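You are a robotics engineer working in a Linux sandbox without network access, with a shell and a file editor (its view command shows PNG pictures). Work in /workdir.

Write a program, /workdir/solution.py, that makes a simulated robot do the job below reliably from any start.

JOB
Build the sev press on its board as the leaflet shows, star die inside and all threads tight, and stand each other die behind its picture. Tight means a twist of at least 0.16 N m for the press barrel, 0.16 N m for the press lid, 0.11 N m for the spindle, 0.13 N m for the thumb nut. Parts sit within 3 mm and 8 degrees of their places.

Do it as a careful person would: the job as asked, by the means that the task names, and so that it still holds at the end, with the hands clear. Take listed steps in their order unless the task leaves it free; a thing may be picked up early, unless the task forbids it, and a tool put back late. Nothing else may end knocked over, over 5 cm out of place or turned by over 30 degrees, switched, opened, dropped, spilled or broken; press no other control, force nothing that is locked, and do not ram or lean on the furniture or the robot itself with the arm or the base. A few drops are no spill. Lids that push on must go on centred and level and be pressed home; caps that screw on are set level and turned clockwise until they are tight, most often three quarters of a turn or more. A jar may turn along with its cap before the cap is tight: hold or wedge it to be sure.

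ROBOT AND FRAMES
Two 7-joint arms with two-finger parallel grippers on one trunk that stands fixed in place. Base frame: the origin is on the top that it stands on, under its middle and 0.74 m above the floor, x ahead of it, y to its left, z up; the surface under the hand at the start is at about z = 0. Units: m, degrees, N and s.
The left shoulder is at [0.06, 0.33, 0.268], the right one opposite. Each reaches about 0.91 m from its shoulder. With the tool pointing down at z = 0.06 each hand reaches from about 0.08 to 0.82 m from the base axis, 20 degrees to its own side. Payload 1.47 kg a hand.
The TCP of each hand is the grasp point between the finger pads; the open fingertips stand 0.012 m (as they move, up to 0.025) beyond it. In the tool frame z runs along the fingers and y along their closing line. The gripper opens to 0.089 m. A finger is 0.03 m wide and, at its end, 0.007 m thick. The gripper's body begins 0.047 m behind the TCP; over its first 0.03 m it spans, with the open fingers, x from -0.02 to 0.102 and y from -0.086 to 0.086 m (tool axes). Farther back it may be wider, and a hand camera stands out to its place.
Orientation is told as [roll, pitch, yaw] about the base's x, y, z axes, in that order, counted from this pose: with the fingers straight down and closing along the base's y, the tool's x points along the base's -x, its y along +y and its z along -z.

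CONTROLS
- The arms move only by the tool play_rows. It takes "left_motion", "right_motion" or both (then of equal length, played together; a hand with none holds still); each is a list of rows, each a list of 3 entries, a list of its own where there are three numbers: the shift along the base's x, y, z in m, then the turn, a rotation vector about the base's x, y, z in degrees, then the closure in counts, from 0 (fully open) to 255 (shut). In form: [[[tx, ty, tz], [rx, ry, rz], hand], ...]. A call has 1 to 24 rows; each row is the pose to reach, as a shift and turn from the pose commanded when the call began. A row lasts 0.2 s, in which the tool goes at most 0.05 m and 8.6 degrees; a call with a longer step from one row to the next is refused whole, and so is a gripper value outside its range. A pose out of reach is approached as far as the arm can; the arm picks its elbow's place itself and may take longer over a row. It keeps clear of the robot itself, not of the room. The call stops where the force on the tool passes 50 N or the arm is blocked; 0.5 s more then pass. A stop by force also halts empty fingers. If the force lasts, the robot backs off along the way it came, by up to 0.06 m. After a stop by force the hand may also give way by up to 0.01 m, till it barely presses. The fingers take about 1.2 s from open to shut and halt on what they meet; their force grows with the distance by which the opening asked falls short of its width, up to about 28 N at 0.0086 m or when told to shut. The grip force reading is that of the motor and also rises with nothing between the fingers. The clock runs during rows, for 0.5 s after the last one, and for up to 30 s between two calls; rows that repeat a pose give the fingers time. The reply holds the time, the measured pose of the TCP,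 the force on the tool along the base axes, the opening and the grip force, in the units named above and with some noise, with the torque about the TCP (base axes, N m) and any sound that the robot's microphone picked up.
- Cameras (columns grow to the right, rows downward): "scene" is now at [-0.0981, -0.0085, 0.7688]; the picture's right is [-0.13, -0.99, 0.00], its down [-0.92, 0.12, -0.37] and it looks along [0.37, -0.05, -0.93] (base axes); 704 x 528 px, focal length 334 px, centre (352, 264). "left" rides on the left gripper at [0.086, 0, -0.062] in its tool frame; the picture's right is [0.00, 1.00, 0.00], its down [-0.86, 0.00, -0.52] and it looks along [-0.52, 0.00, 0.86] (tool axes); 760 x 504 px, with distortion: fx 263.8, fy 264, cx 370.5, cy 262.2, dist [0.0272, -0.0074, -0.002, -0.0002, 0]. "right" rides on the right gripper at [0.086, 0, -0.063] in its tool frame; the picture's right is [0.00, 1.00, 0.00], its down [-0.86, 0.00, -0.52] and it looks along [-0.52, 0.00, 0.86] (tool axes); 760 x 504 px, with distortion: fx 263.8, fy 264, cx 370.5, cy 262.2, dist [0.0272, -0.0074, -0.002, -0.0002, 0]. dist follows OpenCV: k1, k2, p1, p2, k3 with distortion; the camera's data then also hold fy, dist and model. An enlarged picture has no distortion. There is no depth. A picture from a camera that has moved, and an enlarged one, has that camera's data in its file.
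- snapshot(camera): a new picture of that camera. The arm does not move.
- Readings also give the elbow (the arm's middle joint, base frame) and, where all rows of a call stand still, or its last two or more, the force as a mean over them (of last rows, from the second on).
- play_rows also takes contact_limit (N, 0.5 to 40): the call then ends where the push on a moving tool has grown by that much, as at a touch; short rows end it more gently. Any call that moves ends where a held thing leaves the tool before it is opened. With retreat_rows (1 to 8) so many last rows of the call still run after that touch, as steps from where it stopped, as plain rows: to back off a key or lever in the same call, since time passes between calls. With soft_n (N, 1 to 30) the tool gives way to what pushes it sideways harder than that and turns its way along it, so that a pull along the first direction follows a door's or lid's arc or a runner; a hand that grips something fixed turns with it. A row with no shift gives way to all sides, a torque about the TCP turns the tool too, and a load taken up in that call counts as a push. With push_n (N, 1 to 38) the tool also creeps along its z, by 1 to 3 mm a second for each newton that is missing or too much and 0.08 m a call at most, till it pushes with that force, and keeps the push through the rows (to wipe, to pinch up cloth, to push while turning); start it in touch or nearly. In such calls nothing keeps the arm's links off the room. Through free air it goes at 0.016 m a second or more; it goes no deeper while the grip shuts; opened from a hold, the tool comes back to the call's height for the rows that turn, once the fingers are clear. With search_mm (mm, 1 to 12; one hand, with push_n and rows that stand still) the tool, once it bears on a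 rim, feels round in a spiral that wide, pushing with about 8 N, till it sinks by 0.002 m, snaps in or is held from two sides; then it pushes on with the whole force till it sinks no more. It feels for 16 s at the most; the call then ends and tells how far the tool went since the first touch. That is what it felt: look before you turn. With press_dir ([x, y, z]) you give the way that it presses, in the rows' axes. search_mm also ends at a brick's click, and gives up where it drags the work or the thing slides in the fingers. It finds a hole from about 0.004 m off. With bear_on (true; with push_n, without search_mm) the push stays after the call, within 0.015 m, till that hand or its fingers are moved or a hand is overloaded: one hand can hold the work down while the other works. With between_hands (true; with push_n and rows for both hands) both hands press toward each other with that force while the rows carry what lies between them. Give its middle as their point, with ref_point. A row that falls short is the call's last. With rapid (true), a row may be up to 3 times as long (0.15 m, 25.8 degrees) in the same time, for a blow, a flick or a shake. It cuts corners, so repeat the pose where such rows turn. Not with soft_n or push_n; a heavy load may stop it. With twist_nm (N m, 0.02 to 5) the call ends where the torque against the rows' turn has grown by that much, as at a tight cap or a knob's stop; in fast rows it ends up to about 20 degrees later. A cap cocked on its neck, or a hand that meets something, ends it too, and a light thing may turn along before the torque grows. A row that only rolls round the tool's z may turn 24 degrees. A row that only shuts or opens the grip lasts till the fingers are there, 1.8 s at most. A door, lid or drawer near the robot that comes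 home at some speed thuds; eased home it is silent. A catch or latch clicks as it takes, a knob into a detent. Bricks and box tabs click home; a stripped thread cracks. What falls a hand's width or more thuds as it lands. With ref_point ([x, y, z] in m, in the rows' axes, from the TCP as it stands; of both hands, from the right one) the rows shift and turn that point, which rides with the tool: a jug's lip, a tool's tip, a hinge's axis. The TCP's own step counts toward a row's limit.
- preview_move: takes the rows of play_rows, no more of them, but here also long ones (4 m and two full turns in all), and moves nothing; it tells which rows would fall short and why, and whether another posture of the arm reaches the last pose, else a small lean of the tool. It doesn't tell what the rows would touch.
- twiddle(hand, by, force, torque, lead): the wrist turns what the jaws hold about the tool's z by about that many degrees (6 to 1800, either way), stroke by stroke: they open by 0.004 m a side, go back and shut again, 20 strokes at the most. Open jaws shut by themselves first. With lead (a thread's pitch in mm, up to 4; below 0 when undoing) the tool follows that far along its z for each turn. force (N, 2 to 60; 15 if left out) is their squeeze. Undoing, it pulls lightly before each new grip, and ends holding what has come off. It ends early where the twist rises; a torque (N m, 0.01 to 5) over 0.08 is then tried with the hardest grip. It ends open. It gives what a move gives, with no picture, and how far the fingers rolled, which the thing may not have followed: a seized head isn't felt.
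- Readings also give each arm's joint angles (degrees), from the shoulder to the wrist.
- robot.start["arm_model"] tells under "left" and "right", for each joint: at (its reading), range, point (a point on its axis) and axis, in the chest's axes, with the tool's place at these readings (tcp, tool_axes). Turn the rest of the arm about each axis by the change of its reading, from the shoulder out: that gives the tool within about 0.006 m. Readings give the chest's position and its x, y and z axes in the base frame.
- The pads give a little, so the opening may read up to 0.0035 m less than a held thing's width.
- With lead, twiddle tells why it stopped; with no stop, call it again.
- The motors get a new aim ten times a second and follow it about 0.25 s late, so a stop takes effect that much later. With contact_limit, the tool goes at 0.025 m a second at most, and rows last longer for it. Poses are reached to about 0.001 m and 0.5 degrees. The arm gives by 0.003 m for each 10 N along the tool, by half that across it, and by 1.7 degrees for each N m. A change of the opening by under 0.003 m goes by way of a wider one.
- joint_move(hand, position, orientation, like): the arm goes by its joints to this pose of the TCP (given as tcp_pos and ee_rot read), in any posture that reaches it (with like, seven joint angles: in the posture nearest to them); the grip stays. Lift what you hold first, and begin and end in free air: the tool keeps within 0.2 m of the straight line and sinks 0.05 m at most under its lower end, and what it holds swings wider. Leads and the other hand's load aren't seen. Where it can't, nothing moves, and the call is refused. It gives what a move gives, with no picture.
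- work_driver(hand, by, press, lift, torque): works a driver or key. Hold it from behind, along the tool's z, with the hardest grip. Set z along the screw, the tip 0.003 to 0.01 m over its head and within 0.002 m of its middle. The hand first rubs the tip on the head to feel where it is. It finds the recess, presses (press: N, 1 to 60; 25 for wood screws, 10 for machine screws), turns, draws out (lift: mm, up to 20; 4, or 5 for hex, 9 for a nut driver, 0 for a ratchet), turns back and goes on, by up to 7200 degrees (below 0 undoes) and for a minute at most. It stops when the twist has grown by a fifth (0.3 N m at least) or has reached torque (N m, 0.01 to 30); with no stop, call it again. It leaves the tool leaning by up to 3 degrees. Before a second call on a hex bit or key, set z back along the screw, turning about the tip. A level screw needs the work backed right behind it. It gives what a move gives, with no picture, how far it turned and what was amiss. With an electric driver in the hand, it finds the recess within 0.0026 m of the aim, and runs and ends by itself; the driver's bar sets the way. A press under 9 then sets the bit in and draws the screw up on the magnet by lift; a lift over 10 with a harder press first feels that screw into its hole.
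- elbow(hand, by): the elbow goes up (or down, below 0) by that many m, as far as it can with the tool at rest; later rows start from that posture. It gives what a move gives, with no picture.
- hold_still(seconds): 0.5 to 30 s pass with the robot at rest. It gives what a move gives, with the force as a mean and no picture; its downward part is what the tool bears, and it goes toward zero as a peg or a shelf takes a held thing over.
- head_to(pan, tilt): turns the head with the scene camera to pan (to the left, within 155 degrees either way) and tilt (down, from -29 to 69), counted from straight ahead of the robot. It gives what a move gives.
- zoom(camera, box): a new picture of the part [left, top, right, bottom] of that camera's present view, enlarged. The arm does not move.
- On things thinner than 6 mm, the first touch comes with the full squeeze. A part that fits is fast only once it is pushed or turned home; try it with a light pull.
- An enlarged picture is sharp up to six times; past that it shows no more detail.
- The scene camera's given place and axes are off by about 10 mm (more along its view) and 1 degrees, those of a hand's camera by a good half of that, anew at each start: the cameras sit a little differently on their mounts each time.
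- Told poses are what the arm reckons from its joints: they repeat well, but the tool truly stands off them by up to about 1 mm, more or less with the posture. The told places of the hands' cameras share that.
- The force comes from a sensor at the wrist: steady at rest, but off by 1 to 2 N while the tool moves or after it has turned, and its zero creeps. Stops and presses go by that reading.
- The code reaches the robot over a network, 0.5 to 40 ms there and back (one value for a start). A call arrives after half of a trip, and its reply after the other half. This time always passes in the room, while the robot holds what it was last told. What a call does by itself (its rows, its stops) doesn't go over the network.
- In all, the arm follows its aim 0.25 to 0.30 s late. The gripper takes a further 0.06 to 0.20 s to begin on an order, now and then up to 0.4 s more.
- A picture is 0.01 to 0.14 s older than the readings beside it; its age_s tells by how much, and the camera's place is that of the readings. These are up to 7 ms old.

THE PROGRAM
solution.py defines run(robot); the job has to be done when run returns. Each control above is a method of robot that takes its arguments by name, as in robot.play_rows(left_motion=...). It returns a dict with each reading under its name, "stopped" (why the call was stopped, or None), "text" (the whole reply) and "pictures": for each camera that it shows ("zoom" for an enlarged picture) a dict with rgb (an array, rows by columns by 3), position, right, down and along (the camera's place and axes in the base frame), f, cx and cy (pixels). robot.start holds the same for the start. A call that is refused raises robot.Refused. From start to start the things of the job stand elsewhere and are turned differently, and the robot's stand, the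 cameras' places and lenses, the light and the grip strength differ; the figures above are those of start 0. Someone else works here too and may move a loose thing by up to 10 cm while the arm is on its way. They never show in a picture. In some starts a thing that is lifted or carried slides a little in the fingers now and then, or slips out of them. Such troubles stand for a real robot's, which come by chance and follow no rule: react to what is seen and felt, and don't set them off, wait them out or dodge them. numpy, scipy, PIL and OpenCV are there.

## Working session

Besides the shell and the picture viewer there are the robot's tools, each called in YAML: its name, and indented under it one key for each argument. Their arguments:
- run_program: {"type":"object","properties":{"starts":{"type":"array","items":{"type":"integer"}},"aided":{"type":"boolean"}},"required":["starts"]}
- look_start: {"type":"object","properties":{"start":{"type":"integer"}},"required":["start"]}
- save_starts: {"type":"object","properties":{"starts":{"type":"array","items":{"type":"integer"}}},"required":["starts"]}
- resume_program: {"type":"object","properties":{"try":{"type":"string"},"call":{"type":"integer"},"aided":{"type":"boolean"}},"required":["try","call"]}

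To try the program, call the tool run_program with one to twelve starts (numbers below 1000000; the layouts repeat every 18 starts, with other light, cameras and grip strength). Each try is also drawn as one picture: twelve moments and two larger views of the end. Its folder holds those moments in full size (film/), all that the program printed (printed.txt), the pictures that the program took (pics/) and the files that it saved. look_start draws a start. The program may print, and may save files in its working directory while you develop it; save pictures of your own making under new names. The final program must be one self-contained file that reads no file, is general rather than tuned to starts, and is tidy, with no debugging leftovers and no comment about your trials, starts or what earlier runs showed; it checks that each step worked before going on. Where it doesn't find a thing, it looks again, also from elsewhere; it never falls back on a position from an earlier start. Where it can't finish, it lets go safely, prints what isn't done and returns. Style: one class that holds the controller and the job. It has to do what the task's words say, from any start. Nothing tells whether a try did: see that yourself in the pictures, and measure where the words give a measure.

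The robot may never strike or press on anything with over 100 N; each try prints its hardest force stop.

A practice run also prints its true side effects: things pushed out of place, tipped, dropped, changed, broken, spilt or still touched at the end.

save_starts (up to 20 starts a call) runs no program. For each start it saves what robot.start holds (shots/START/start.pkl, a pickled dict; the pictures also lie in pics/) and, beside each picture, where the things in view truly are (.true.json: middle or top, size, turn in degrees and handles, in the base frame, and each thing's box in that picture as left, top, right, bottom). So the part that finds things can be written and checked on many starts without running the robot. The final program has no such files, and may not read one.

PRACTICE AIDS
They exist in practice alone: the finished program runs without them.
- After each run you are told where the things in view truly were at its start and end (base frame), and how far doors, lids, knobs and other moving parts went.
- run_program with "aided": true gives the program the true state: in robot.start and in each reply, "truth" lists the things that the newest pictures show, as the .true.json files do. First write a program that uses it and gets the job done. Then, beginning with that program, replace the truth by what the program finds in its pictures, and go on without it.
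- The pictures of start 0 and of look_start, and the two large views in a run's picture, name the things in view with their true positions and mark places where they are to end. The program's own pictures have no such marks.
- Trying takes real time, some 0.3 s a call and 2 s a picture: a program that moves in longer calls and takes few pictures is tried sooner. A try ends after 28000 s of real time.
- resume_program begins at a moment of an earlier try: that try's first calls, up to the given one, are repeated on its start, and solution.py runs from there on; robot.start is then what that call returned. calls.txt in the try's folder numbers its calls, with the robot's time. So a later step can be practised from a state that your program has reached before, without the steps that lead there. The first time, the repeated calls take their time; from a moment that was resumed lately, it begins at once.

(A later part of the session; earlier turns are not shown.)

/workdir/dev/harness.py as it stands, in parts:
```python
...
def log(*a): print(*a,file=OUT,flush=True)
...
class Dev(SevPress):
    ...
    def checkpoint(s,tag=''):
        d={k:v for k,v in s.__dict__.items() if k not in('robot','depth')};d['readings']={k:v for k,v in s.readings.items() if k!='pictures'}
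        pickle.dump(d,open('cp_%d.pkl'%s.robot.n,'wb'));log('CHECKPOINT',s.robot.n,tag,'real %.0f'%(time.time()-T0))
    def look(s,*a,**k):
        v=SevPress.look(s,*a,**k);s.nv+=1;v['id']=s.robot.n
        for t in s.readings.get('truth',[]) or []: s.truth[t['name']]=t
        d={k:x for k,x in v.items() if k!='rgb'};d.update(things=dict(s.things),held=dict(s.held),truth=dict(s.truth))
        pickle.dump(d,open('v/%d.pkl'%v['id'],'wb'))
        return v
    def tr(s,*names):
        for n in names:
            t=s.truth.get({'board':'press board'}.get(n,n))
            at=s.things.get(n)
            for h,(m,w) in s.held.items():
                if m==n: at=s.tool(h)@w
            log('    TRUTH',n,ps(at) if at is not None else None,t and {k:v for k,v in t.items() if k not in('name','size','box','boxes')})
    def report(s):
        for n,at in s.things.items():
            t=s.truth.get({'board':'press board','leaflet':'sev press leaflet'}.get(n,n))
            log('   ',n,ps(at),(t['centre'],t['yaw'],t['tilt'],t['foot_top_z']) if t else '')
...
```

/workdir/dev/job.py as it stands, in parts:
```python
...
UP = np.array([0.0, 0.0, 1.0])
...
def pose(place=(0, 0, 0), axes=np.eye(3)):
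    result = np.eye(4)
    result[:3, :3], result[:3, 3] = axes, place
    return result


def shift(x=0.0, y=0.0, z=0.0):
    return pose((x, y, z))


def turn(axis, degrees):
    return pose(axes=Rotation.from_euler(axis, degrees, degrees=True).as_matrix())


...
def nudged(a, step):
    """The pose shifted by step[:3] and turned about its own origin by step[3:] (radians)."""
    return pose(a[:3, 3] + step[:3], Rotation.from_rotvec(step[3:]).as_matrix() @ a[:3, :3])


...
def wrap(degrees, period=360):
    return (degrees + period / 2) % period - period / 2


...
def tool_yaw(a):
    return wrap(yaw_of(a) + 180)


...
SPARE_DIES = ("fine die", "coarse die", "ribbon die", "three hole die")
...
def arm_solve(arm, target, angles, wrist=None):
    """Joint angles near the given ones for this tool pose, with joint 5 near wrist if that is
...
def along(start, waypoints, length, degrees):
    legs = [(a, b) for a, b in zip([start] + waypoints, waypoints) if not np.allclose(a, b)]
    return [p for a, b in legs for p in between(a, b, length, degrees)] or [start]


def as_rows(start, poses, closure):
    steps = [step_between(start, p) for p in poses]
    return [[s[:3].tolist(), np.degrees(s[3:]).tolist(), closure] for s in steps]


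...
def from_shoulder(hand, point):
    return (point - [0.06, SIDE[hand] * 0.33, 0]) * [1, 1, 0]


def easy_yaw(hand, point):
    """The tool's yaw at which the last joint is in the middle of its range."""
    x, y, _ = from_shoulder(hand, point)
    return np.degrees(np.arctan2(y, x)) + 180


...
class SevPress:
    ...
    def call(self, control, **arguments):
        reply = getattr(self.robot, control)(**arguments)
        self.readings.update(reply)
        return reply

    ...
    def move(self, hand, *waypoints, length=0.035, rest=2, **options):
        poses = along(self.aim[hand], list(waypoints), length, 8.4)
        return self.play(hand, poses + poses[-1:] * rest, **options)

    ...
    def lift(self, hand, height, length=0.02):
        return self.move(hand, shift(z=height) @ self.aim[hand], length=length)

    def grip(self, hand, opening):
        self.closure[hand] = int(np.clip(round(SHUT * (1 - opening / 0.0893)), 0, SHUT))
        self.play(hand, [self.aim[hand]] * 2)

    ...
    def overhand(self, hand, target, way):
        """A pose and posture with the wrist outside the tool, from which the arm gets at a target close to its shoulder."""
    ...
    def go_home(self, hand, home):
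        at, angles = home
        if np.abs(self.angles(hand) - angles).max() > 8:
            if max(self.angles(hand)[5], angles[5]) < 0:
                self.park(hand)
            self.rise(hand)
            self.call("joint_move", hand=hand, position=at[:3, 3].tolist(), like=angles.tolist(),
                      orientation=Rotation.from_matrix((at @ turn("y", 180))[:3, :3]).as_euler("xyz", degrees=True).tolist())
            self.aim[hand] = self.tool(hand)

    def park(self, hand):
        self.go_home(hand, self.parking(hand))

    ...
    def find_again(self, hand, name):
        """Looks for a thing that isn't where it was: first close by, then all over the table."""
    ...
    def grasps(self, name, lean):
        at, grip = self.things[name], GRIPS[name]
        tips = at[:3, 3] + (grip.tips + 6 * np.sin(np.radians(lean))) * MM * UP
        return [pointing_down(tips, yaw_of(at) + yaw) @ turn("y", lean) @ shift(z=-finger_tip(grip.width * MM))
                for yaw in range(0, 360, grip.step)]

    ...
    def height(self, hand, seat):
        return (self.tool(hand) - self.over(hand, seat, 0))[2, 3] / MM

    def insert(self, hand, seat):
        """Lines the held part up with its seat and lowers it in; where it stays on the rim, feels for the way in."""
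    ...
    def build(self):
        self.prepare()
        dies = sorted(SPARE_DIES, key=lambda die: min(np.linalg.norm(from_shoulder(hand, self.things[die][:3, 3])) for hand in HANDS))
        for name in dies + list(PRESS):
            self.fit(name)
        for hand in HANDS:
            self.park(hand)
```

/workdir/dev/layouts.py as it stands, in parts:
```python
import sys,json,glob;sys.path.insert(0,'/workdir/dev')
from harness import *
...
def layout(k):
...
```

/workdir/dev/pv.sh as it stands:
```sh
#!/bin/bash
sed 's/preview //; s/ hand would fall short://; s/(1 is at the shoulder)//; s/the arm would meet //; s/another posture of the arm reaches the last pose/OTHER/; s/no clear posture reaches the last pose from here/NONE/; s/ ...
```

```bash
cd /workdir && grep -h RESULT runs/022_*/out.txt | sed 's/, /,/g; s/RESULT //' | cut -c1-220; grep -h 'REFUSED' runs/022_*/out.txt | cut -c1-260 | sort | uniq -c | head
```

```text
0 coarse die r123 right lean60 q[-9,-66,82,159,16,91,113] calls 20 -> lean60 q[-35,-48,97,133,7,91,127] calls 2 63s
0 three hole die r182 right lean0 q[68,-32,-43,153,153,-55,136] calls 3 -> lean0 q[-3,-88,47,170,47,95,93] calls 6 27s
0 press lid r149 left lean0 q[153,-38,-34,159,156,-57,-133] calls 25 -> lean0 q[-12,-47,72,136,47,70,34] calls 6 37s
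1 press barrel r135 left lean0 q[118,-49,-37,163,149,-63,-110] calls 17 -> lean0 q[150,-22,-96,126,153,-55,-85] calls 2 23s
2 coarse die r183 left lean0 q[36,46,55,82,-39,72,29] calls 4 -> lean0 q[-12,36,80,117,-40,63,-24] calls 2 16s
2 piston r143 left lean0 q[117,-46,-38,161,150,-61,-142] calls 25 -> lean0 q[8,-21,32,134,12,64,-19] calls 6 31s
4 thumb nut r144 left lean0 q[60,-43,-37,160,151,-60,-128] calls 3 -> lean0 q[139,-25,-80,114,154,-73,-142] calls 2 28s
6 coarse die r175 right lean0 q[92,-31,-37,154,157,-54,160] calls 14 -> lean0 q[152,-56,-73,139,125,-75,24] calls 3 37s
6 star die r138 right lean0 q[54,-41,-32,161,156,-58,79] calls 4 -> lean0 q[4,-15,61,138,16,51,-4] calls 6 35s
6 press barrel r152 left lean0 q[107,-42,-38,159,151,-59,-135] calls 27 -> lean0 q[-6,-45,63,147,44,64,23] calls 6 36s
6 press lid r175 left lean0 q[25,-38,-45,155,149,-58,-129] calls 4 -> lean0 q[-5,-45,60,146,42,67,24] calls 6 35s
6 thumb nut r135 left lean0 q[77,-45,-35,162,153,-60,-124] calls 24 -> lean0 q[-6,-49,51,136,36,82,30] calls 5 35s
12 press lid r166 left lean0 q[117,-39,-41,157,151,-58,-138] calls 29 -> lean0 q[-11,-14,56,136,14,53,36] calls 6 38s
13 coarse die r149 right lean0 q[72,-40,-35,159,154,-58,151] calls 13 -> lean0 q[134,-17,-95,128,158,-53,148] calls 2 35s
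13 die ring r149 left lean0 q[111,-41,-37,159,153,-58,-108] calls 15 -> lean0 q[0,-2,56,132,2,50,19] calls 6 34s
14 coarse die r162 right lean0 q[114,-38,-40,157,152,-58,10] calls 9 -> lean60 q[133,36,-58,147,81,-28,-6] calls 2 24s
16 press barrel r168 left lean0 q[24,-80,32,175,31,84,94] calls 16 -> lean0 q[0,6,57,126,-7,50,73] calls 2 19s
17 coarse die r183 right lean0 q[-13,-93,49,169,50,101,80] calls 6 -> lean0 q[-32,-71,68,145,62,87,92] calls 2 16s
17 die ring r212 right lean0 q[-5,-20,99,125,26,54,-52] calls 5 -> lean0 q[-36,-11,100,128,14,51,-91] calls 4 17s
17 press lid r139 left lean0 q[100,-46,-38,162,150,-62,-141] calls 24 -> lean0 q[155,-20,-88,127,156,-56,-100] calls 2 25s
17 thumb nut r175 left lean0 q[64,-40,-46,156,148,-59,-144] calls 4 -> lean0 q[-5,-51,44,141,33,82,25] calls 5 34s
3 coarse die r122  FAIL can't reach the coarse die 52s
3 three hole die r182 right lean0 q[63,-34,-44,153,152,-56,-54] calls 3 -> lean0 q[-31,-48,52,156,40,65,84] calls 5 29s
3 star die r186 right lean0 q[15,-34,-46,153,151,-56,-46] calls 6 -> lean0 q[10,-9,32,139,6,49,-19] calls 6 33s
3 press lid r185 right lean0 q[32,43,58,89,-38,70,39] calls 5 -> lean0 q[-54,45,106,134,-47,69,-37] calls 2 17s
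8 die ring r145 left lean0 q[130,-45,-38,161,150,-61,-141] calls 14 -> lean0 q[19,16,39,114,-13,54,-18] calls 6 32s
9 star die r178 right lean0 q[66,-35,-42,154,152,-56,-12] calls 4 -> lean0 q[18,25,47,106,-22,58,14] calls 6 33s
10 coarse die r127 right lean0 q[56,-37,-22,161,164,-56,141] calls 9 -> lean60 q[64,44,-8,101,155,-89,157] calls 2 24s
10 three hole die r184 right lean0 q[74,-33,-43,153,153,-55,144] calls 3 -> lean0 q[23,-46,16,166,13,59,-63] calls 7 28s
10 piston r259 left lean0 q[-2,-27,79,134,32,56,-12] calls 4 -> lean0 q[-6,-25,59,128,23,67,-18] calls 2 14s
```

```bash
cd /workdir && f=$(grep -l 'RESULT 3 coarse' runs/022_*/out.txt); n=$(grep -n 'RESULT 3 coarse' $f | cut -d: -f1); sed -n "1,${n}p" $f | dev/pv.sh | sed 's/ F\[.*q\[/ q[/' | cut -c1-200 | tail -36;  grep -B16 'RESULT 10 coarse' $f | dev/pv.sh | sed 's/ F\[.*q\[/ q[/' | cut -c1-200
```

```text
> hover coarse die
  #2 t2.0 play_ l1  p[371.7, 123.3, 349.8] r[-0.1, 0.0, 0.1] q[61, -22, -22, 117, -8, 84, -138]
  #3 t5.5 joint l  p[340.1, 459.8, 350.2] r[0.1, 0.1, -154.8] q[-24, -33, -1, 127, 0, 86, 1]
  #5 t6.5 play_ r2  p[405.1, -222.3, 349.9] r[0.0, -0.1, 0.2] q[78, -35, -43, 118, -23, 89, -140]
  #6 t11.3 joint r  p[355.9, -339.8, 350.1] r[-0.1, -0.2, 94.9] q[82, -21, -63, 104, 162, -86, -73]
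  #7 t13.2 play_ r2  p[356.2, -339.5, 350.1] r[0.0, -0.2, 94.9] q[82, -21, -64, 104, 162, -86, -73]
  #8 right row 7, 9 (row 7: the robot's body; short by 0.011 m and 0.0d; NONE lean [-1.0, 15.0, 0.0])
  #9 t17.8 joint r  p[340.2, -460.1, 349.9] r[0.1, 0.0, 155.0] q[-25, -33, 0, 127, 0, 86, 0]
  #10 t22.6 joint r  p[356.5, -339.1, 349.8] r[-0.2, 0.1, -85.0] q[78, -17, -63, 104, 165, -85, 103]
  #11 right row 7, 8, 9 (row 7: the robot's body; short by 0.014 m and 0.0d; NONE lean [-3.0, 30.0, 0.0])
  #12 t27.6 joint r  p[339.9, -459.5, 350.0] r[0.0, -0.2, 154.8] q[-24, -33, 0, 126, 0, 86, 0]
  #13 t33.1 joint r  p[356.2, -339.4, 349.6] r[0.1, -0.2, 94.9] q[-80, -17, 62, 104, -165, -84, -116]
  #14 right row 7, 8, 9 (row 7: the robot's body; short by 0.022 m and 0.0d; NONE lean [-1.0, 15.0, 0.0])
  #15 t39.7 joint r  p[339.9, -459.8, 350.0] r[0.0, 0.1, 154.8] q[-25, -33, 0, 127, 0, 86, 0]
  #16 t45.0 joint r  p[356.4, -339.2, 350.2] r[0.0, -0.1, -84.9] q[-84, -20, 63, 104, -162, -85, 61]
  #17 right row 7, 8, 9 (row 7: the robot's body; short by 0.022 m and 0.0d; NONE lean [-1.0, 15.0, 0.0])
  #18 t49.5 joint r  p[340.3, -460.5, 350.4] r[0.0, 0.1, 155.1] q[-24, -33, 0, 127, 0, 86, 0]
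  #19 t51.5 play_ l2  p[340.1, 459.9, 350.1] r[0.0, 0.0, -154.9] q[-24, -33, -1, 127, 0, 86, 0]
  #20 left row 5, 6, 7 (row 5: the other arm; short by 0.105 m and 0.0d; NONE lean [-11.0, 4.0, -9.0])
  #21 left row 5, 6, 7 (row 5: the other arm; short by 0.113 m and 0.0d; NONE lean [-11.0, 3.0, -10.0])
  #22 right row 8 (row 8: the robot's body; short by 0.032 m and 0.0d; NONE lean [-11.0, 4.0, -9.0])
  #23 right row 8 (row 8: the robot's body; short by 0.036 m and 0.0d; NONE lean [-11.0, 3.0, -10.0])
  #24 right row 8 (row 8: the robot's body; short by 0.042 m and 0.0d; NONE lean [-15.0, -1.0, 0.0])
  #25 left row 6, 7, 8 (row 6: the other arm; short by 0.104 m and 0.0d; NONE lean [-11.0, 4.0, -9.0])
  #26 left row 6, 7, 8 (row 6: the other arm; short by 0.113 m and 0.0d; NONE lean [-11.0, 3.0, -10.0])
  #27 right row 9 (row 9: the robot's body; short by 0.032 m and 0.0d; NONE lean [-11.0, 4.0, -9.0])
  #28 right row 9 (row 9: the robot's body; short by 0.036 m and 0.0d; NONE lean [-11.0, 3.0, -10.0])
  #29 right row 9 (row 9: the robot's body; short by 0.042 m and 0.0d; NONE lean [-15.0, -1.0, 0.0])
RESULT 3 coarse die r122  FAIL can't reach the coarse die 52s
  #104 left row 5, 6, 7 (row 5: the robot's body; short by 0.073 m and 0.0d; NONE lean [1.0, 15.0, 0.0])
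  #105 left row 6, 7, 8 (row 6: the other arm; short by 0.072 m and 0.0d; NONE lean [-10.0, 11.0, 0.0])
  #106 left row 6, 7, 8 (row 6: the robot's body; short by 0.072 m and 0.0d; NONE lean [1.0, 15.0, 0.0])
  #107 t203.9 joint r  p[339.0, -230.8, 350.0] r[0.0, 0.2, -93.0] q[98, -17, -62, 104, 165, -84, 132]
  #108 t205.9 play_ r2  p[338.8, -230.6, 350.0] r[0.0, 0.2, -93.0] q[98, -17, -62, 104, 165, -84, 132]
  #110 t210.2 play_ r16  p[180.1, -287.4, 150.1] r[-0.1, -0.4, -93.0] q[56, -37, -22, 161, 164, -56, 141]
< hover [right (0.0 0.0 24.5 y-180.0 t0.0,-90.0)]
> bring right
  #112 t213.1 play_ r11  p[306.9, -159.0, 150.0] r[0.1, -60.2, -88.9] q[64, 44, -8, 101, 155, -89, 157]
< bring (92.0 40.0 35.3 y0.0 t-0.0,-90.0)
  #113 right row 2 (row 2: joint 5, 6 at its end ; short by 0.057 m and 0.0d; OTHER)
  #114 right row 2 (row 2: joint 5, 6 at its end ; short by 0.057 m and 0.0d; OTHER)
  #115 right row 2 (row 2: joint 5, 6 at its end ; short by 0.057 m and 0.0d; OTHER)
  #116 right row 2 (row 2: joint 5, 6 at its end ; short by 0.057 m and 0.0d; OTHER)
  #117 t214.8 play_ r6  p[306.7, -159.9, 292.9] r[0.2, -59.9, -88.8] q[102, 52, -76, 96, 175, -94, 110] right hand out of reach, approached as far as the arm can: row 5 (row 5: joint 5, 6 at its end ;
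  #118 t220.7 joint r  p[339.9, -459.9, 350.0] r[0.0, 0.0, 155.0] q[-24, -33, 0, 127, 0, 86, 0]
RESULT 10 coarse die r127 right lean0 q[56, -37, -22, 161, 164, -56, 141] calls 9 -> lean60 q[64, 44, -8, 101, 155, -89, 157] calls 2 24s
```

```bash
cd /workdir && cat > solution.py <<'EOF'
import sys; sys.path.insert(0,'/workdir/dev')
from harness import *
from layouts import layout
def jm(s,h,at,q):
    s.call('joint_move',hand=h,position=at[:3,3].tolist(),like=list(map(float,q)),orientation=Rotation.from_matrix((at@turn('y',180))[:3,:3]).as_euler('xyz',degrees=True).tolist());s.aim[h]=s.tool(h)
def pv(s,h,tag,wps,step=0.3):
    rows=as_rows(s.aim[h],along(s.aim[h],wps,step,90)[:24],s.closure[h])
    t=s.robot._r.preview_move(**{h+'_motion':rows})['text'];log('PV',tag,len(rows),t[:170].replace('\n',' '))
@guarded
def run(robot):
    s=Dev(robot);s.things=layout(3);h='right';n='coarse die'
    s.park('left');s.park(h);s.grip(h,0.02)
    for gi in (0,1):
        tool=s.grasps(n,0)[gi]
        s.go_home(h,s.overhand(h,tool,1))
        out=from_shoulder(h,tool[:3,3]);out/=np.linalg.norm(out)
        for tilt in (0,3,6):
          for up in (0,0.01):
            t=nudged(shift(z=up)@tool@shift(z=.024),np.r_[0,0,0,np.cross(UP,out)*np.radians(tilt)])@shift(z=-.024)
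            b=pose(out*.09)@t
            pv(s,h,f'flip g{gi} tilt{tilt} up{up}',[shift(z=.3)@b,shift(z=.06)@b,shift(z=.06)@t,shift(z=.04)@t,shift(z=.02)@t,t])
        s.park(h)
    arm=s.arms[h]
    for lean in (45,60):
      tool=s.grasps(n,lean)[1];log('off',wrap(tool_yaw(tool)-easy_yaw(h,tool[:3,3])))
      for q0 in ([8,-66,-82,159,-16,91,-114],):
        q=np.array(q0,float)
        for z,r in ((0,0),(.06,0),(.06,.04),(.06,.08),(.12,.09),(.18,.09)):
            at=pose(out*r+z*UP)@tool;q=arm_solve(arm,at,q);log(z,r,None if q is None else q.round())
        try:
            jm(s,h,at,q)
            pv(s,h,f'mirror lean{lean}',[pose(out*.09+.06*UP)@tool,shift(z=.06)@tool,shift(z=.03)@tool,tool])
            s.move(h,pose(out*.09+.1*UP)@tool);s.move(h,pose(out*.03+.08*UP)@tool);s.move(h,shift(z=.06)@tool)
            pv(s,h,f'mirror2 lean{lean}',[shift(z=.03)@tool,tool])
            s.move(h,pose(out*.09+.1*UP)@tool,at)
        except Exception as e: log('ERR',e)
EOF
```

```text
(no output)
```

run_program:
  starts: [3]
  aided: true

```text
start 3: the program ran to its end; ended at 42 s after 31 calls; force stops 0; side effects: none; picture: runs/023_start3/film.png
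truly, at the start (base frame, m): press board middle [0.35, -0.127, 0.012], turned -94.0 degrees; die ring middle [0.484, 0.241, 0.01], turned 98.0 degrees; fine die middle [0.302, -0.323, 0.029], turned -85.0 degrees; coarse die middle [0.183, -0.333, 0.029], turned -85.0 degrees; ribbon die middle [0.362, -0.318, 0.029], turned -85.0 degrees; three hole die middle [0.242, -0.328, 0.029], turned -85.0 degrees; piston middle [0.232, -0.103, 0.037], turned 9.0 degrees; cross handle middle [0.356, 0.159, 0.008], turned -88.0 degrees; press barrel middle [0.133, 0.091, 0.048], turned 77.0 degrees; press lid middle [0.225, 0.246, 0.014], turned 118.0 degrees; thumb nut middle [0.253, 0.107, 0.01], turned -166.0 degrees; sev press leaflet middle [0.551, -0.12, 0.133], turned -94.0 degrees; parts holder middle [0.218, -0.468, 0.02], turned -82.0 degrees; die holder middle [0.272, -0.326, 0.009], turned -85.0 degrees
truly, at the end (base frame, m): press board middle [0.35, -0.127, 0.012], turned -94.0 degrees; die ring middle [0.484, 0.241, 0.01], turned 98.0 degrees; fine die middle [0.302, -0.323, 0.029], turned -85.0 degrees; coarse die middle [0.183, -0.333, 0.029], turned -85.0 degrees; ribbon die middle [0.362, -0.318, 0.029], turned -85.0 degrees; three hole die middle [0.242, -0.328, 0.029], turned -85.0 degrees; star die middle [0.179, -0.473, 0.026], turned -82.0 degrees; piston middle [0.232, -0.103, 0.037], turned 9.0 degrees; cross handle middle [0.356, 0.159, 0.008], turned -88.0 degrees; press barrel middle [0.133, 0.091, 0.048], turned 77.0 degrees; press lid middle [0.225, 0.246, 0.014], turned 118.0 degrees; spindle middle [0.258, -0.463, 0.062], turned -82.0 degrees; thumb nut middle [0.253, 0.107, 0.01], turned -166.0 degrees; die holder middle [0.272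, -0.326, 0.009], turned -85.0 degrees; parts holder middle [0.218, -0.468, 0.02], turned -82.0 degrees; sev press leaflet middle [0.551, -0.12, 0.133], turned -94.0 degrees
```

```bash
cd /workdir && cat runs/023_*/out.txt | dev/pv.sh | sed 's/ F\[.*q\[/ q[/' | cut -c1-170
```

```text
  #2 t1.4 play_ l3  p[459.4, -47.7, 350.3] r[0.0, 0.0, 0.0] q[37, 15, 8, 78, -2, 87, -135]
  #3 t4.7 joint l  p[339.7, 460.5, 349.4] r[0.1, 0.2, -154.9] q[-24, -33, -1, 127, 0, 86, 1]
  #5 t5.9 play_ r3  p[433.0, -472.1, 350.7] r[-0.1, -0.2, 0.0] q[-73, -22, 42, 112, 15, 84, 146]
  #6 t9.5 joint r  p[339.5, -459.9, 349.9] r[0.0, 0.1, 155.1] q[-26, -33, 0, 127, 0, 86, 0]
  #7 t11.4 play_ r2  p[339.9, -460.0, 349.8] r[0.0, 0.0, 155.1] q[-26, -33, 0, 127, 0, 86, 0]
  #8 t16.5 joint r  p[356.2, -339.1, 350.2] r[0.1, 0.2, -85.1] q[77, -18, -62, 104, 164, -84, 103]
PV flip g0 tilt0 up0 6 right row 3, 4, 5, 6 (row 3: the robot's body; short by 0.014 m and 0.0d; no clear posture reaches the last pose from her
PV flip g0 tilt0 up0.01 6 right row 3, 4, 5, 6 (row 3: the robot's body; short by 0.013 m and 0.0d; no clear posture reaches the last pose from her
PV flip g0 tilt3 up0 6 right row 3, 4, 5, 6 (row 3: the robot's body; short by 0.01 m and 0.0d; NONE
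PV flip g0 tilt3 up0.01 6 right row 3, 4, 5, 6 (row 3: the robot's body; short by 0.007 m and 0.0d; no clear posture reaches the last pose from her
PV flip g0 tilt6 up0 6 right row 3, 4, 5, 6 (row 3: the robot's body; short by 0.006 m and 0.0d; no clear posture reaches the last pose from her
PV flip g0 tilt6 up0.01 6 right row 4, 5, 6 (row 4: the robot's body; short by 0.02 m and 0.0d; NONE; i
  #9 t21.6 joint r  p[340.3, -460.7, 349.9] r[-0.1, 0.1, 154.8] q[-25, -33, 0, 127, 0, 86, 0]
  #10 t26.4 joint r  p[355.9, -339.4, 350.0] r[0.1, -0.1, 95.1] q[81, -20, -63, 104, 162, -85, -74]
PV flip g1 tilt0 up0 6 right row 3, 4, 5, 6 (row 3: the robot's body; short by 0.014 m and 0.0d; no clear posture reaches the last pose from her
PV flip g1 tilt0 up0.01 6 right row 3, 4, 5, 6 (row 3: the robot's body; short by 0.013 m and 0.0d; no clear posture reaches the last pose from her
PV flip g1 tilt3 up0 6 right row 3, 4, 5, 6 (row 3: the robot's body; short by 0.01 m and 0.0d; NONE
PV flip g1 tilt3 up0.01 6 right row 3, 4, 5, 6 (row 3: the robot's body; short by 0.007 m and 0.0d; no clear posture reaches the last pose from her
PV flip g1 tilt6 up0 6 right row 3, 4, 5, 6 (row 3: the robot's body; short by 0.006 m and 0.0d; no clear posture reaches the last pose from her
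PV flip g1 tilt6 up0.01 6 right row 4, 5, 6 (row 4: the robot's body; short by 0.02 m and 0.0d; NONE; i
  #11 t31.1 joint r  p[339.9, -460.4, 350.2] r[-0.2, 0.2, 154.9] q[-24, -33, -1, 127, 0, 86, 0]
off -91.33014189049916
0 0 [-231. -140.  -97.  159.  -56.  176. -114.]
0.06 0 [-219. -126.  -79.  158.  -40.  163. -112.]
0.06 0.04 [-219. -129.  -75.  153.  -42.  171. -116.]
0.06 0.08 [-218. -132.  -71.  147.  -43.  178. -120.]
0.12 0.09 [-213. -119.  -61.  143.  -35.  172. -123.]
0.18 0.09 [-211. -107.  -53.  139.  -26.  167. -125.]
  #12 joint_move REFUSED it found no way there; nothing moved
ERR it found no way there; nothing moved
off -93.16156571892273
0 0 [-216. -103. -101.  154.  -65.  149. -131.]
0.06 0 [-214. -100.  -89.  155.  -48.  149. -126.]
0.06 0.04 [-217. -103.  -87.  151.  -53.  156. -133.]
0.06 0.08 [-219. -106.  -85.  147.  -59.  163. -140.]
0.12 0.09 [-216.  -99.  -75.  143.  -47.  162. -139.]
0.18 0.09 [-215.  -91.  -66.  140.  -36.  162. -139.]
  #13 t35.2 joint r  p[270.3, -315.5, 226.8] r[0.2, 60.2, 95.3] q[-49, 64, 116, 145, -48, 142, -172]
PV mirror lean60 4 right row 2, 4 (row 2: the robot's body; short by 0.021 m and 0.0d; NONE; it 
  #14 t36.8 play_ r5  p[269.9, -315.9, 146.8] r[-0.2, 59.8, 94.7] q[-43, 79, 101, 149, -58, 144, -160]
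  #15 t38.6 play_ r4  p[210.6, -313.9, 127.0] r[-0.3, 59.8, 94.6] q[-44, 57, 102, 158, -50, 121, -163]
  #16 t40.0 play_ r4  p[181.0, -313.2, 106.7] r[-0.3, 59.8, 94.6] q[-40, 53, 98, 161, -48, 114, -159]
PV mirror2 lean60 2 right row 2 (row 2: the robot's body; short by 0.031 m and 0.0d; NONE; it doe
  #17 t42.1 play_ r8  p[270.4, -315.3, 226.9] r[-0.2, 59.7, 94.7] q[-42, 78, 114, 143, -45, 152, -158]
real 20
```

```bash
cd /workdir
cat > dev/full.py <<'EOF'
import sys; sys.path.insert(0,'/workdir/dev')
from harness import *
class Full(Dev):
    def tell_patterns(s,*a):
        r=Dev.tell_patterns(s,*a);log(np.round(s.scores,2).tolist());return r
    def prepare(s):
        Dev.prepare(s);s.report();s.checkpoint('prepared')
    def take(s,name):
        h=Dev.take(s,name);s.tr(name);return h
    def insert(s,hand,seat):
        n=s.held[hand][0];s.tr(n);Dev.insert(s,hand,seat);log('    height',round(s.height(hand,seat),1));s.tr(n)
    def fit(s,name):
        for k in range(3):
            try:
                Dev.fit(s,name);break
            except LookupError as e:
                log('TROUBLE',name,e);s.checkpoint('trouble')
                h=s.robot.h;s.call('hold_still',seconds=1.5)
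                if h in s.held: s.things[name]=s.tool(h)@s.held.pop(h)[1]
                s.grip(h,0.089);s.lift(h,0.08)
                for c in (h,'scene'): s.look(c)
                s.tr(name)
                if name in SPARE_DIES: raise
                s.find_again(h,name)
        s.tr(name,'board');s.checkpoint(name)
@guarded
def run(robot):
    s=Full(robot)
    try: s.build()
    except Exception:
        log(traceback.format_exc());s.checkpoint('failed')
        s.call('hold_still',seconds=1.5)
        for c in ('left','right','scene'): s.look(c)
        s.tr(*s.truth)
EOF
cp dev/full.py solution.py
```

```text
(no output)
```

run_program:
  starts: [0,1,2,4,7,9,11,12,13,14]
  aided: true

```text
start 0: the program ran to its end; ended at 203 s after 122 calls; force stops 0; side effects: sev die three is still touched; picture: runs/024_start0/film.png
truly, at the start (base frame, m): press board middle [0.193, -0.095, 0.012], turned -89.0 degrees; die ring middle [0.334, 0.004, 0.01], turned -114.0 degrees; fine die middle [0.301, -0.31, 0.029], turned -90.0 degrees; coarse die middle [0.181, -0.31, 0.029], turned -90.0 degrees; ribbon die middle [0.361, -0.311, 0.029], turned -90.0 degrees; three hole die middle [0.241, -0.31, 0.029], turned -90.0 degrees; star die middle [0.261, -0.462, 0.026], turned -81.0 degrees; piston middle [0.417, 0.103, 0.037], turned 88.0 degrees; cross handle middle [0.134, 0.084, 0.008], turned 19.0 degrees; press barrel middle [0.285, 0.353, 0.048], turned 51.0 degrees; press lid middle [0.037, 0.183, 0.014], turned 149.0 degrees; spindle middle [0.34, -0.449, 0.062], turned -81.0 degrees; thumb nut middle [0.258, 0.127, 0.01], turned -106.0 degrees; sev press leaflet middle [0.524, -0.153, 0.133], turned -93.0 degrees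; die holder middle [0.271, -0.31, 0.009], turned -90.0 degrees; parts holder middle [0.301, -0.455, 0.02], turned -81.0 degrees
truly, at the end (base frame, m): press board middle [0.193, -0.095, 0.012], turned -89.0 degrees; die ring middle [0.334, 0.004, 0.01], turned -114.0 degrees; fine die middle [0.301, -0.31, 0.029], turned -90.0 degrees; coarse die middle [0.235, -0.186, 0.035], turned -89.0 degrees; ribbon die middle [0.361, -0.311, 0.029], turned -90.0 degrees; three hole die middle [0.306, -0.302, 0.327], turned -90.0 degrees; star die middle [0.261, -0.462, 0.026], turned -81.0 degrees; piston middle [0.417, 0.103, 0.037], turned 88.0 degrees; cross handle middle [0.134, 0.084, 0.008], turned 19.0 degrees; press barrel middle [0.285, 0.353, 0.048], turned 51.0 degrees; press lid middle [0.037, 0.183, 0.014], turned 149.0 degrees; spindle middle [0.34, -0.449, 0.062], turned -81.0 degrees; thumb nut middle [0.258, 0.127, 0.01], turned -106.0 degrees; die holder middle [0.271, -0.31, 0.009], turned -90.0 degrees; sev press leaflet middle [0.524, -0.153, 0.133], turned -93.0 degrees; parts holder middle [0.301, -0.455, 0.02], turned -81.0 degrees

start 1: the program ran to its end; ended at 963 s after 460 calls; force stops 0; side effects: none; picture: runs/024_start1/film.png
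truly, at the start (base frame, m): press board middle [0.297, 0.061, 0.012], turned -95.0 degrees; die ring middle [0.325, 0.349, 0.01], turned -50.0 degrees; fine die middle [0.346, -0.154, 0.029], turned -101.0 degrees; coarse die middle [0.228, -0.131, 0.029], turned -101.0 degrees; ribbon die middle [0.405, -0.165, 0.029], turned -101.0 degrees; three hole die middle [0.287, -0.142, 0.029], turned -101.0 degrees; star die middle [0.289, -0.321, 0.026], turned -67.0 degrees; piston middle [0.301, 0.254, 0.037], turned -69.0 degrees; cross handle middle [0.462, 0.169, 0.008], turned 51.0 degrees; press barrel middle [0.143, 0.224, 0.048], turned -127.0 degrees; press lid middle [0.29, 0.523, 0.014], turned -83.0 degrees; spindle middle [0.362, -0.29, 0.062], turned -67.0 degrees; thumb nut middle [0.507, 0.418, 0.01], turned -147.0 degrees; die holder middle [0.316, -0.148, 0.009], turned -101.0 degrees; parts holder middle [0.326, -0.305, 0.02], turned -67.0 degrees; sev press leaflet middle [0.641, 0.106, 0.133], turned -93.0 degrees
truly, at the end (base frame, m): press board middle [0.297, 0.061, 0.012], turned -95.0 degrees; die ring middle [0.302, 0.126, 0.026], turned -37.0 degrees; fine die middle [0.335, 0.032, 0.035], turned -95.0 degrees; coarse die middle [0.329, -0.034, 0.035], turned -95.0 degrees; ribbon die middle [0.278, 0.037, 0.035], turned -95.0 degrees; three hole die middle [0.272, -0.029, 0.035], turned -95.0 degrees; piston middle [0.303, 0.126, 0.059], turned -87.0 degrees; cross handle middle [0.302, 0.126, 0.183], turned -49.0 degrees; press barrel middle [0.302, 0.126, 0.07], turned -43.0 degrees; press lid middle [0.302, 0.126, 0.12], turned -81.0 degrees; spindle middle [0.302, 0.126, 0.147], turned 32.0 degrees; thumb nut middle [0.302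, 0.126, 0.196], turned -129.0 degrees; parts holder middle [0.326, -0.305, 0.02], turned -67.0 degrees

start 2: the program ran to its end; ended at 1006 s after 495 calls; force stops 0; side effects: none; picture: runs/024_start2/film.png
truly, at the start (base frame, m): press board middle [0.311, 0.012, 0.012], turned -112.0 degrees; die ring middle [0.298, 0.338, 0.01], turned -17.0 degrees; fine die middle [0.34, -0.215, 0.029], turned -66.0 degrees; coarse die middle [0.231, -0.264, 0.029], turned -66.0 degrees; ribbon die middle [0.395, -0.19, 0.029], turned -66.0 degrees; three hole die middle [0.286, -0.24, 0.029], turned -66.0 degrees; star die middle [0.26, -0.363, 0.026], turned -94.0 degrees; piston middle [0.147, 0.216, 0.037], turned 174.0 degrees; cross handle middle [0.324, 0.195, 0.008], turned 3.0 degrees; press barrel middle [0.487, 0.343, 0.048], turned 177.0 degrees; press lid middle [0.497, 0.04, 0.014], turned 83.0 degrees; spindle middle [0.34, -0.368, 0.062], turned -94.0 degrees; thumb nut middle [0.257, 0.253, 0.01], turned 160.0 degrees; die holder middle [0.313, -0.227, 0.009], turned -66.0 degrees; parts holder middle [0.3, -0.366, 0.02], turned -94.0 degrees; sev press leaflet middle [0.658, 0.003, 0.133], turned -94.0 degrees
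truly, at the end (base frame, m): press board middle [0.31, 0.014, 0.012], turned -111.0 degrees; die ring middle [0.333, 0.074, 0.026], turned -54.0 degrees; fine die middle [0.338, -0.024, 0.036], turned -112.0 degrees; coarse die middle [0.314, -0.086, 0.035], turned -111.0 degrees; ribbon die middle [0.284, -0.003, 0.035], turned -112.0 degrees; three hole die middle [0.26, -0.066, 0.035], turned -111.0 degrees; cross handle middle [0.334, 0.074, 0.182], turned -76.0 degrees; press barrel middle [0.333, 0.074, 0.07], turned -178.0 degrees; press lid middle [0.333, 0.074, 0.12], turned 139.0 degrees; spindle middle [0.333, 0.074, 0.147], turned 17.0 degrees; thumb nut middle [0.333, 0.074, 0.196], turned 179.0 degrees; parts holder middle [0.3, -0.366, 0.02], turned -94.0 degrees; die holder middle [0.313, -0.227, 0.009], turned -66.0 degrees

start 4: the program ran to its end; ended at 198 s after 142 calls; force stops 0; side effects: none; picture: runs/024_start4/film.png
truly, at the start (base frame, m): press board middle [0.306, 0.065, 0.012], turned -97.0 degrees; die ring middle [0.448, 0.078, 0.01], turned -179.0 degrees; fine die middle [0.417, -0.139, 0.029], turned -97.0 degrees; coarse die middle [0.298, -0.125, 0.029], turned -97.0 degrees; ribbon die middle [0.477, -0.147, 0.029], turned -97.0 degrees; three hole die middle [0.358, -0.132, 0.029], turned -97.0 degrees; star die middle [0.294, -0.277, 0.026], turned -95.0 degrees; piston middle [0.371, 0.518, 0.037], turned -129.0 degrees; cross handle middle [0.422, 0.245, 0.008], turned 8.0 degrees; press barrel middle [0.268, 0.34, 0.048], turned 169.0 degrees; press lid middle [0.359, 0.343, 0.014], turned 128.0 degrees; spindle middle [0.373, -0.283, 0.062], turned -95.0 degrees; thumb nut middle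 [0.204, 0.335, 0.01], turned -54.0 degrees; die holder middle [0.388, -0.136, 0.009], turned -97.0 degrees; sev press leaflet middle [0.639, 0.177, 0.133], turned -94.0 degrees; parts holder middle [0.333, -0.28, 0.02], turned -95.0 degrees
truly, at the end (base frame, m): press board middle [0.306, 0.065, 0.012], turned -97.0 degrees; die ring middle [0.448, 0.078, 0.01], turned -179.0 degrees; fine die middle [0.343, 0.035, 0.035], turned -97.0 degrees; coarse die middle [0.335, -0.031, 0.035], turned -97.0 degrees; ribbon die middle [0.476, -0.147, 0.029], turned -98.0 degrees; three hole die middle [0.278, -0.025, 0.035], turned -97.0 degrees; star die middle [0.294, -0.277, 0.026], turned -95.0 degrees; piston middle [0.371, 0.518, 0.037], turned -129.0 degrees; cross handle middle [0.422, 0.245, 0.008], turned 8.0 degrees; press barrel middle [0.268, 0.34, 0.048], turned 169.0 degrees; press lid middle [0.359, 0.343, 0.014], turned 128.0 degrees; spindle middle [0.373, -0.283, 0.062], turned -95.0 degrees; thumb nut middle [0.204, 0.335, 0.01], turned -54.0 degrees; die holder middle [0.388, -0.136, 0.009], turned -97.0 degrees; parts holder middle [0.333, -0.28, 0.02], turned -95.0 degrees; sev press leaflet middle [0.639, 0.177, 0.133], turned -94.0 degrees

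start 7: the program ran to its end; ended at 283 s after 216 calls; force stops 0; side effects: sev die star is still touched; picture: runs/024_start7/film.png
truly, at the start (base frame, m): press board middle [0.311, -0.025, 0.012], turned -107.0 degrees; die ring middle [0.37, 0.386, 0.01], turned 0.0 degrees; fine die middle [0.336, -0.253, 0.029], turned -89.0 degrees; coarse die middle [0.216, -0.255, 0.029], turned -89.0 degrees; ribbon die middle [0.396, -0.251, 0.029], turned -89.0 degrees; three hole die middle [0.276, -0.254, 0.029], turned -89.0 degrees; star die middle [0.238, -0.38, 0.026], turned -117.0 degrees; piston middle [0.582, 0.17, 0.037], turned 140.0 degrees; cross handle middle [0.459, -0.029, 0.008], turned 96.0 degrees; press barrel middle [0.562, 0.314, 0.048], turned -84.0 degrees; press lid middle [0.325, 0.199, 0.014], turned 113.0 degrees; spindle middle [0.309, -0.417, 0.062], turned -117.0 degrees; thumb nut middle [0.275, 0.27, 0.01], turned 169.0 degrees; die holder middle [0.306, -0.253, 0.009], turned -89.0 degrees; sev press leaflet middle [0.618, -0.095, 0.133], turned -86.0 degrees; parts holder middle [0.274, -0.398, 0.02], turned -117.0 degrees
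truly, at the end (base frame, m): press board middle [0.311, -0.025, 0.012], turned -107.0 degrees; die ring middle [0.331, 0.037, 0.026], turned -47.0 degrees; fine die middle [0.342, -0.061, 0.035], turned -107.0 degrees; coarse die middle [0.323, -0.125, 0.035], turned -107.0 degrees; ribbon die middle [0.288, -0.044, 0.035], turned -107.0 degrees; three hole die middle [0.269, -0.108, 0.035], turned -107.0 degrees; star die middle [0.301, -0.396, 0.331], turned -117.0 degrees; piston middle [0.582, 0.17, 0.037], turned 140.0 degrees; cross handle middle [0.459, -0.029, 0.008], turned 96.0 degrees; press barrel middle [0.562, 0.314, 0.048], turned -84.0 degrees; press lid middle [0.325, 0.199, 0.014], turned 113.0 degrees; spindle middle [0.309, -0.417, 0.062], turned -117.0 degrees; thumb nut middle [0.275, 0.27, 0.01], turned 169.0 degrees; parts holder middle [0.274, -0.398, 0.02], turned -117.0 degrees; die holder middle [0.305, -0.253, 0.009], turned -89.0 degrees

start 9: the program ran to its end; ended at 215 s after 154 calls; force stops 0; side effects: none; picture: runs/024_start9/film.png
truly, at the start (base frame, m): press board middle [0.338, 0.07, 0.012], turned -90.0 degrees; die ring middle [0.4, 0.498, 0.01], turned -136.0 degrees; fine die middle [0.324, -0.154, 0.029], turned -101.0 degrees; coarse die middle [0.207, -0.131, 0.029], turned -101.0 degrees; ribbon die middle [0.383, -0.166, 0.029], turned -101.0 degrees; three hole die middle [0.265, -0.142, 0.029], turned -101.0 degrees; star die middle [0.238, -0.319, 0.026], turned -63.0 degrees; piston middle [0.206, 0.202, 0.037], turned 172.0 degrees; cross handle middle [0.27, 0.328, 0.008], turned -45.0 degrees; press barrel middle [0.469, 0.11, 0.048], turned -22.0 degrees; press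 lid middle [0.375, 0.298, 0.014], turned 171.0 degrees; spindle middle [0.309, -0.283, 0.062], turned -63.0 degrees; thumb nut middle [0.395, 0.396, 0.01], turned -170.0 degrees; die holder middle [0.295, -0.148, 0.009], turned -101.0 degrees; sev press leaflet middle [0.628, 0.157, 0.133], turned -87.0 degrees; parts holder middle [0.273, -0.301, 0.02], turned -63.0 degrees
truly, at the end (base frame, m): press board middle [0.338, 0.07, 0.012], turned -90.0 degrees; die ring middle [0.4, 0.498, 0.01], turned -136.0 degrees; fine die middle [0.378, 0.045, 0.035], turned -90.0 degrees; coarse die middle [0.378, -0.021, 0.035], turned -91.0 degrees; ribbon die middle [0.383, -0.166, 0.029], turned -100.0 degrees; three hole die middle [0.321, -0.022, 0.035], turned -91.0 degrees; star die middle [0.238, -0.319, 0.026], turned -63.0 degrees; piston middle [0.206, 0.202, 0.037], turned 172.0 degrees; cross handle middle [0.27, 0.328, 0.008], turned -45.0 degrees; press barrel middle [0.469, 0.11, 0.048], turned -22.0 degrees; press lid middle [0.375, 0.298, 0.014], turned 171.0 degrees; spindle middle [0.309, -0.283, 0.062], turned -63.0 degrees; thumb nut middle [0.395, 0.396, 0.01], turned -170.0 degrees; die holder middle [0.295, -0.148, 0.009], turned -101.0 degrees; parts holder middle [0.273, -0.301, 0.02], turned -63.0 degrees; sev press leaflet middle [0.628, 0.157, 0.133], turned -87.0 degrees

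start 11: the program ran to its end; ended at 912 s after 438 calls; force stops 0; side effects: none; picture: runs/024_start11/film.png
truly, at the start (base frame, m): press board middle [0.31, 0.077, 0.012], turned -94.0 degrees; die ring middle [0.279, 0.51, 0.01], turned 166.0 degrees; fine die middle [0.333, -0.156, 0.029], turned -87.0 degrees; coarse die middle [0.213, -0.162, 0.029], turned -87.0 degrees; ribbon die middle [0.393, -0.153, 0.029], turned -87.0 degrees; three hole die middle [0.273, -0.159, 0.029], turned -87.0 degrees; star die middle [0.227, -0.274, 0.026], turned -116.0 degrees; piston middle [0.365, 0.413, 0.037], turned 32.0 degrees; cross handle middle [0.493, -0.021, 0.008], turned 82.0 degrees; press barrel middle [0.367, 0.282, 0.048], turned 159.0 degrees; press lid middle [0.498, 0.377, 0.014], turned 92.0 degrees; spindle middle [0.298, -0.31, 0.062], turned -116.0 degrees; thumb nut middle [0.268, 0.256, 0.01], turned 127.0 degrees; die holder middle [0.303, -0.158, 0.009], turned -87.0 degrees; sev press leaflet middle [0.66, 0.105, 0.133], turned -88.0 degrees; parts holder middle [0.263, -0.292, 0.02], turned -116.0 degrees
truly, at the end (base frame, m): press board middle [0.31, 0.077, 0.012], turned -94.0 degrees; die ring middle [0.314, 0.142, 0.026], turned 84.0 degrees; fine die middle [0.348, 0.049, 0.036], turned -94.0 degrees; coarse die middle [0.344, -0.017, 0.036], turned -93.0 degrees; ribbon die middle [0.291, 0.053, 0.036], turned -93.0 degrees; three hole die middle [0.287, -0.014, 0.036], turned -93.0 degrees; piston middle [0.314, 0.142, 0.059], turned 0.0 degrees; cross handle middle [0.314, 0.142, 0.182], turned 122.0 degrees; press barrel middle [0.314, 0.142, 0.07], turned -150.0 degrees; press lid middle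 [0.314, 0.142, 0.12], turned 125.0 degrees; spindle middle [0.314, 0.142, 0.146], turned 33.0 degrees; thumb nut middle [0.314, 0.142, 0.196], turned 130.0 degrees; parts holder middle [0.263, -0.292, 0.02], turned -116.0 degrees

start 12: the program ran to its end; ended at 196 s after 122 calls; force stops 0; side effects: sev die three is still touched; picture: runs/024_start12/film.png
truly, at the start (base frame, m): press board middle [0.339, -0.027, 0.012], turned -89.0 degrees; die ring middle [0.188, -0.083, 0.01], turned -88.0 degrees; fine die middle [0.432, -0.258, 0.029], turned -89.0 degrees; coarse die middle [0.312, -0.259, 0.029], turned -89.0 degrees; ribbon die middle [0.492, -0.258, 0.029], turned -89.0 degrees; three hole die middle [0.372, -0.259, 0.029], turned -89.0 degrees; star die middle [0.328, -0.359, 0.026], turned -105.0 degrees; piston middle [0.485, -0.097, 0.037], turned -37.0 degrees; cross handle middle [0.391, 0.195, 0.008], turned -112.0 degrees; press barrel middle [0.483, 0.143, 0.048], turned -7.0 degrees; press lid middle [0.159, 0.197, 0.014], turned 123.0 degrees; spindle middle [0.406, -0.38, 0.062], turned -105.0 degrees; thumb nut middle [0.273, 0.392, 0.01], turned -100.0 degrees; die holder middle [0.402, -0.259, 0.009], turned -89.0 degrees; parts holder middle [0.367, -0.37, 0.02], turned -105.0 degrees; sev press leaflet middle [0.658, -0.026, 0.133], turned -93.0 degrees
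truly, at the end (base frame, m): press board middle [0.339, -0.033, 0.012], turned -88.0 degrees; die ring middle [0.188, -0.083, 0.01], turned -88.0 degrees; fine die middle [0.43, -0.258, 0.03], turned -89.0 degrees; coarse die middle [0.383, -0.123, 0.035], turned -87.0 degrees; ribbon die middle [0.49, -0.258, 0.03], turned -89.0 degrees; three hole die middle [0.325, -0.125, 0.046], turned -88.0 degrees; star die middle [0.328, -0.359, 0.026], turned -105.0 degrees; piston middle [0.485, -0.097, 0.037], turned -37.0 degrees; cross handle middle [0.391, 0.195, 0.008], turned -112.0 degrees; press barrel middle [0.483, 0.143, 0.048], turned -7.0 degrees; press lid middle [0.159, 0.197, 0.014], turned 123.0 degrees; spindle middle [0.406, -0.38, 0.062], turned -105.0 degrees; thumb nut middle [0.273, 0.392, 0.01], turned -100.0 degrees; die holder middle [0.4, -0.259, 0.009], turned -89.0 degrees; parts holder middle [0.367, -0.37, 0.02], turned -105.0 degrees; sev press leaflet middle [0.658, -0.026, 0.133], turned -93.0 degrees

start 13: the program ran to its end; ended at 256 s after 184 calls; force stops 0; side effects: sev ring is still touched; picture: runs/024_start13/film.png
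truly, at the start (base frame, m): press board middle [0.299, -0.092, 0.012], turned -95.0 degrees; die ring middle [0.152, 0.213, 0.01], turned -25.0 degrees; fine die middle [0.324, -0.297, 0.029], turned -93.0 degrees; coarse die middle [0.204, -0.29, 0.029], turned -93.0 degrees; ribbon die middle [0.384, -0.301, 0.029], turned -93.0 degrees; three hole die middle [0.264, -0.294, 0.029], turned -93.0 degrees; star die middle [0.308, -0.429, 0.026], turned -82.0 degrees; piston middle [0.307, 0.245, 0.037], turned 142.0 degrees; cross handle middle [0.584, 0.229, 0.008], turned 155.0 degrees; press barrel middle [0.451, -0.093, 0.048], turned 123.0 degrees; press lid middle [0.275, 0.13, 0.014], turned 136.0 degrees; spindle middle [0.387, -0.417, 0.062], turned -82.0 degrees; thumb nut middle [0.466, 0.024, 0.01], turned 22.0 degrees; sev press leaflet middle [0.617, -0.112, 0.133], turned -95.0 degrees; parts holder middle [0.347, -0.423, 0.02], turned -82.0 degrees; die holder middle [0.294, -0.296, 0.009], turned -93.0 degrees
truly, at the end (base frame, m): press board middle [0.299, -0.092, 0.012], turned -95.0 degrees; die ring middle [0.214, 0.133, 0.33], turned -25.0 degrees; fine die middle [0.337, -0.12, 0.035], turned 84.0 degrees; coarse die middle [0.331, -0.188, 0.035], turned -95.0 degrees; ribbon die middle [0.28, -0.116, 0.035], turned 85.0 degrees; three hole die middle [0.274, -0.182, 0.035], turned -95.0 degrees; star die middle [0.308, -0.429, 0.026], turned -82.0 degrees; piston middle [0.307, 0.245, 0.037], turned 142.0 degrees; cross handle middle [0.584, 0.229, 0.008], turned 155.0 degrees; press barrel middle [0.451, -0.093, 0.048], turned 123.0 degrees; press lid middle [0.275, 0.13, 0.014], turned 136.0 degrees; spindle middle [0.387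, -0.417, 0.062], turned -82.0 degrees; thumb nut middle [0.466, 0.024, 0.01], turned 22.0 degrees; parts holder middle [0.347, -0.423, 0.02], turned -82.0 degrees; die holder middle [0.294, -0.296, 0.009], turned -93.0 degrees

start 14: the program ran to its end; ended at 965 s after 458 calls; force stops 0; side effects: none; picture: runs/024_start14/film.png
truly, at the start (base frame, m): press board middle [0.323, -0.063, 0.012], turned 8.0 degrees; die ring middle [0.406, 0.126, 0.01], turned -8.0 degrees; fine die middle [0.277, -0.206, 0.029], turned -93.0 degrees; coarse die middle [0.157, -0.199, 0.029], turned -93.0 degrees; ribbon die middle [0.337, -0.21, 0.029], turned -93.0 degrees; three hole die middle [0.217, -0.203, 0.029], turned -93.0 degrees; star die middle [0.366, -0.371, 0.026], turned -79.0 degrees; piston middle [0.176, 0.165, 0.037], turned -43.0 degrees; cross handle middle [0.28, 0.109, 0.008], turned 89.0 degrees; press barrel middle [0.281, 0.386, 0.048], turned -96.0 degrees; press lid middle [0.396, 0.247, 0.014], turned -158.0 degrees; spindle middle [0.444, -0.355, 0.062], turned -79.0 degrees; thumb nut middle [0.485, 0.11, 0.01], turned 135.0 degrees; parts holder middle [0.405, -0.363, 0.02], turned -79.0 degrees; sev press leaflet middle [0.652, -0.098, 0.133], turned -91.0 degrees; die holder middle [0.247, -0.205, 0.009], turned -93.0 degrees
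truly, at the end (base frame, m): press board middle [0.324, -0.063, 0.012], turned 9.0 degrees; die ring middle [0.259, -0.072, 0.026], turned -54.0 degrees; fine die middle [0.343, -0.02, 0.036], turned -171.0 degrees; coarse die middle [0.408, -0.01, 0.035], turned 9.0 degrees; ribbon die middle [0.351, -0.076, 0.035], turned -172.0 degrees; three hole die middle [0.417, -0.066, 0.035], turned -171.0 degrees; star die middle [0.259, -0.072, 0.021], turned 103.0 degrees; cross handle middle [0.259, -0.072, 0.182], turned 42.0 degrees; press barrel middle [0.259, -0.072, 0.07], turned -87.0 degrees; press lid middle [0.259, -0.072, 0.12], turned -111.0 degrees; spindle middle [0.259, -0.072, 0.147], turned 44.0 degrees; thumb nut middle [0.259, -0.072, 0.196], turned 165.0 degrees; parts holder middle [0.405, -0.363, 0.02], turned -79.0 degrees; die holder middle [0.247, -0.205, 0.009], turned -93.0 degrees
```

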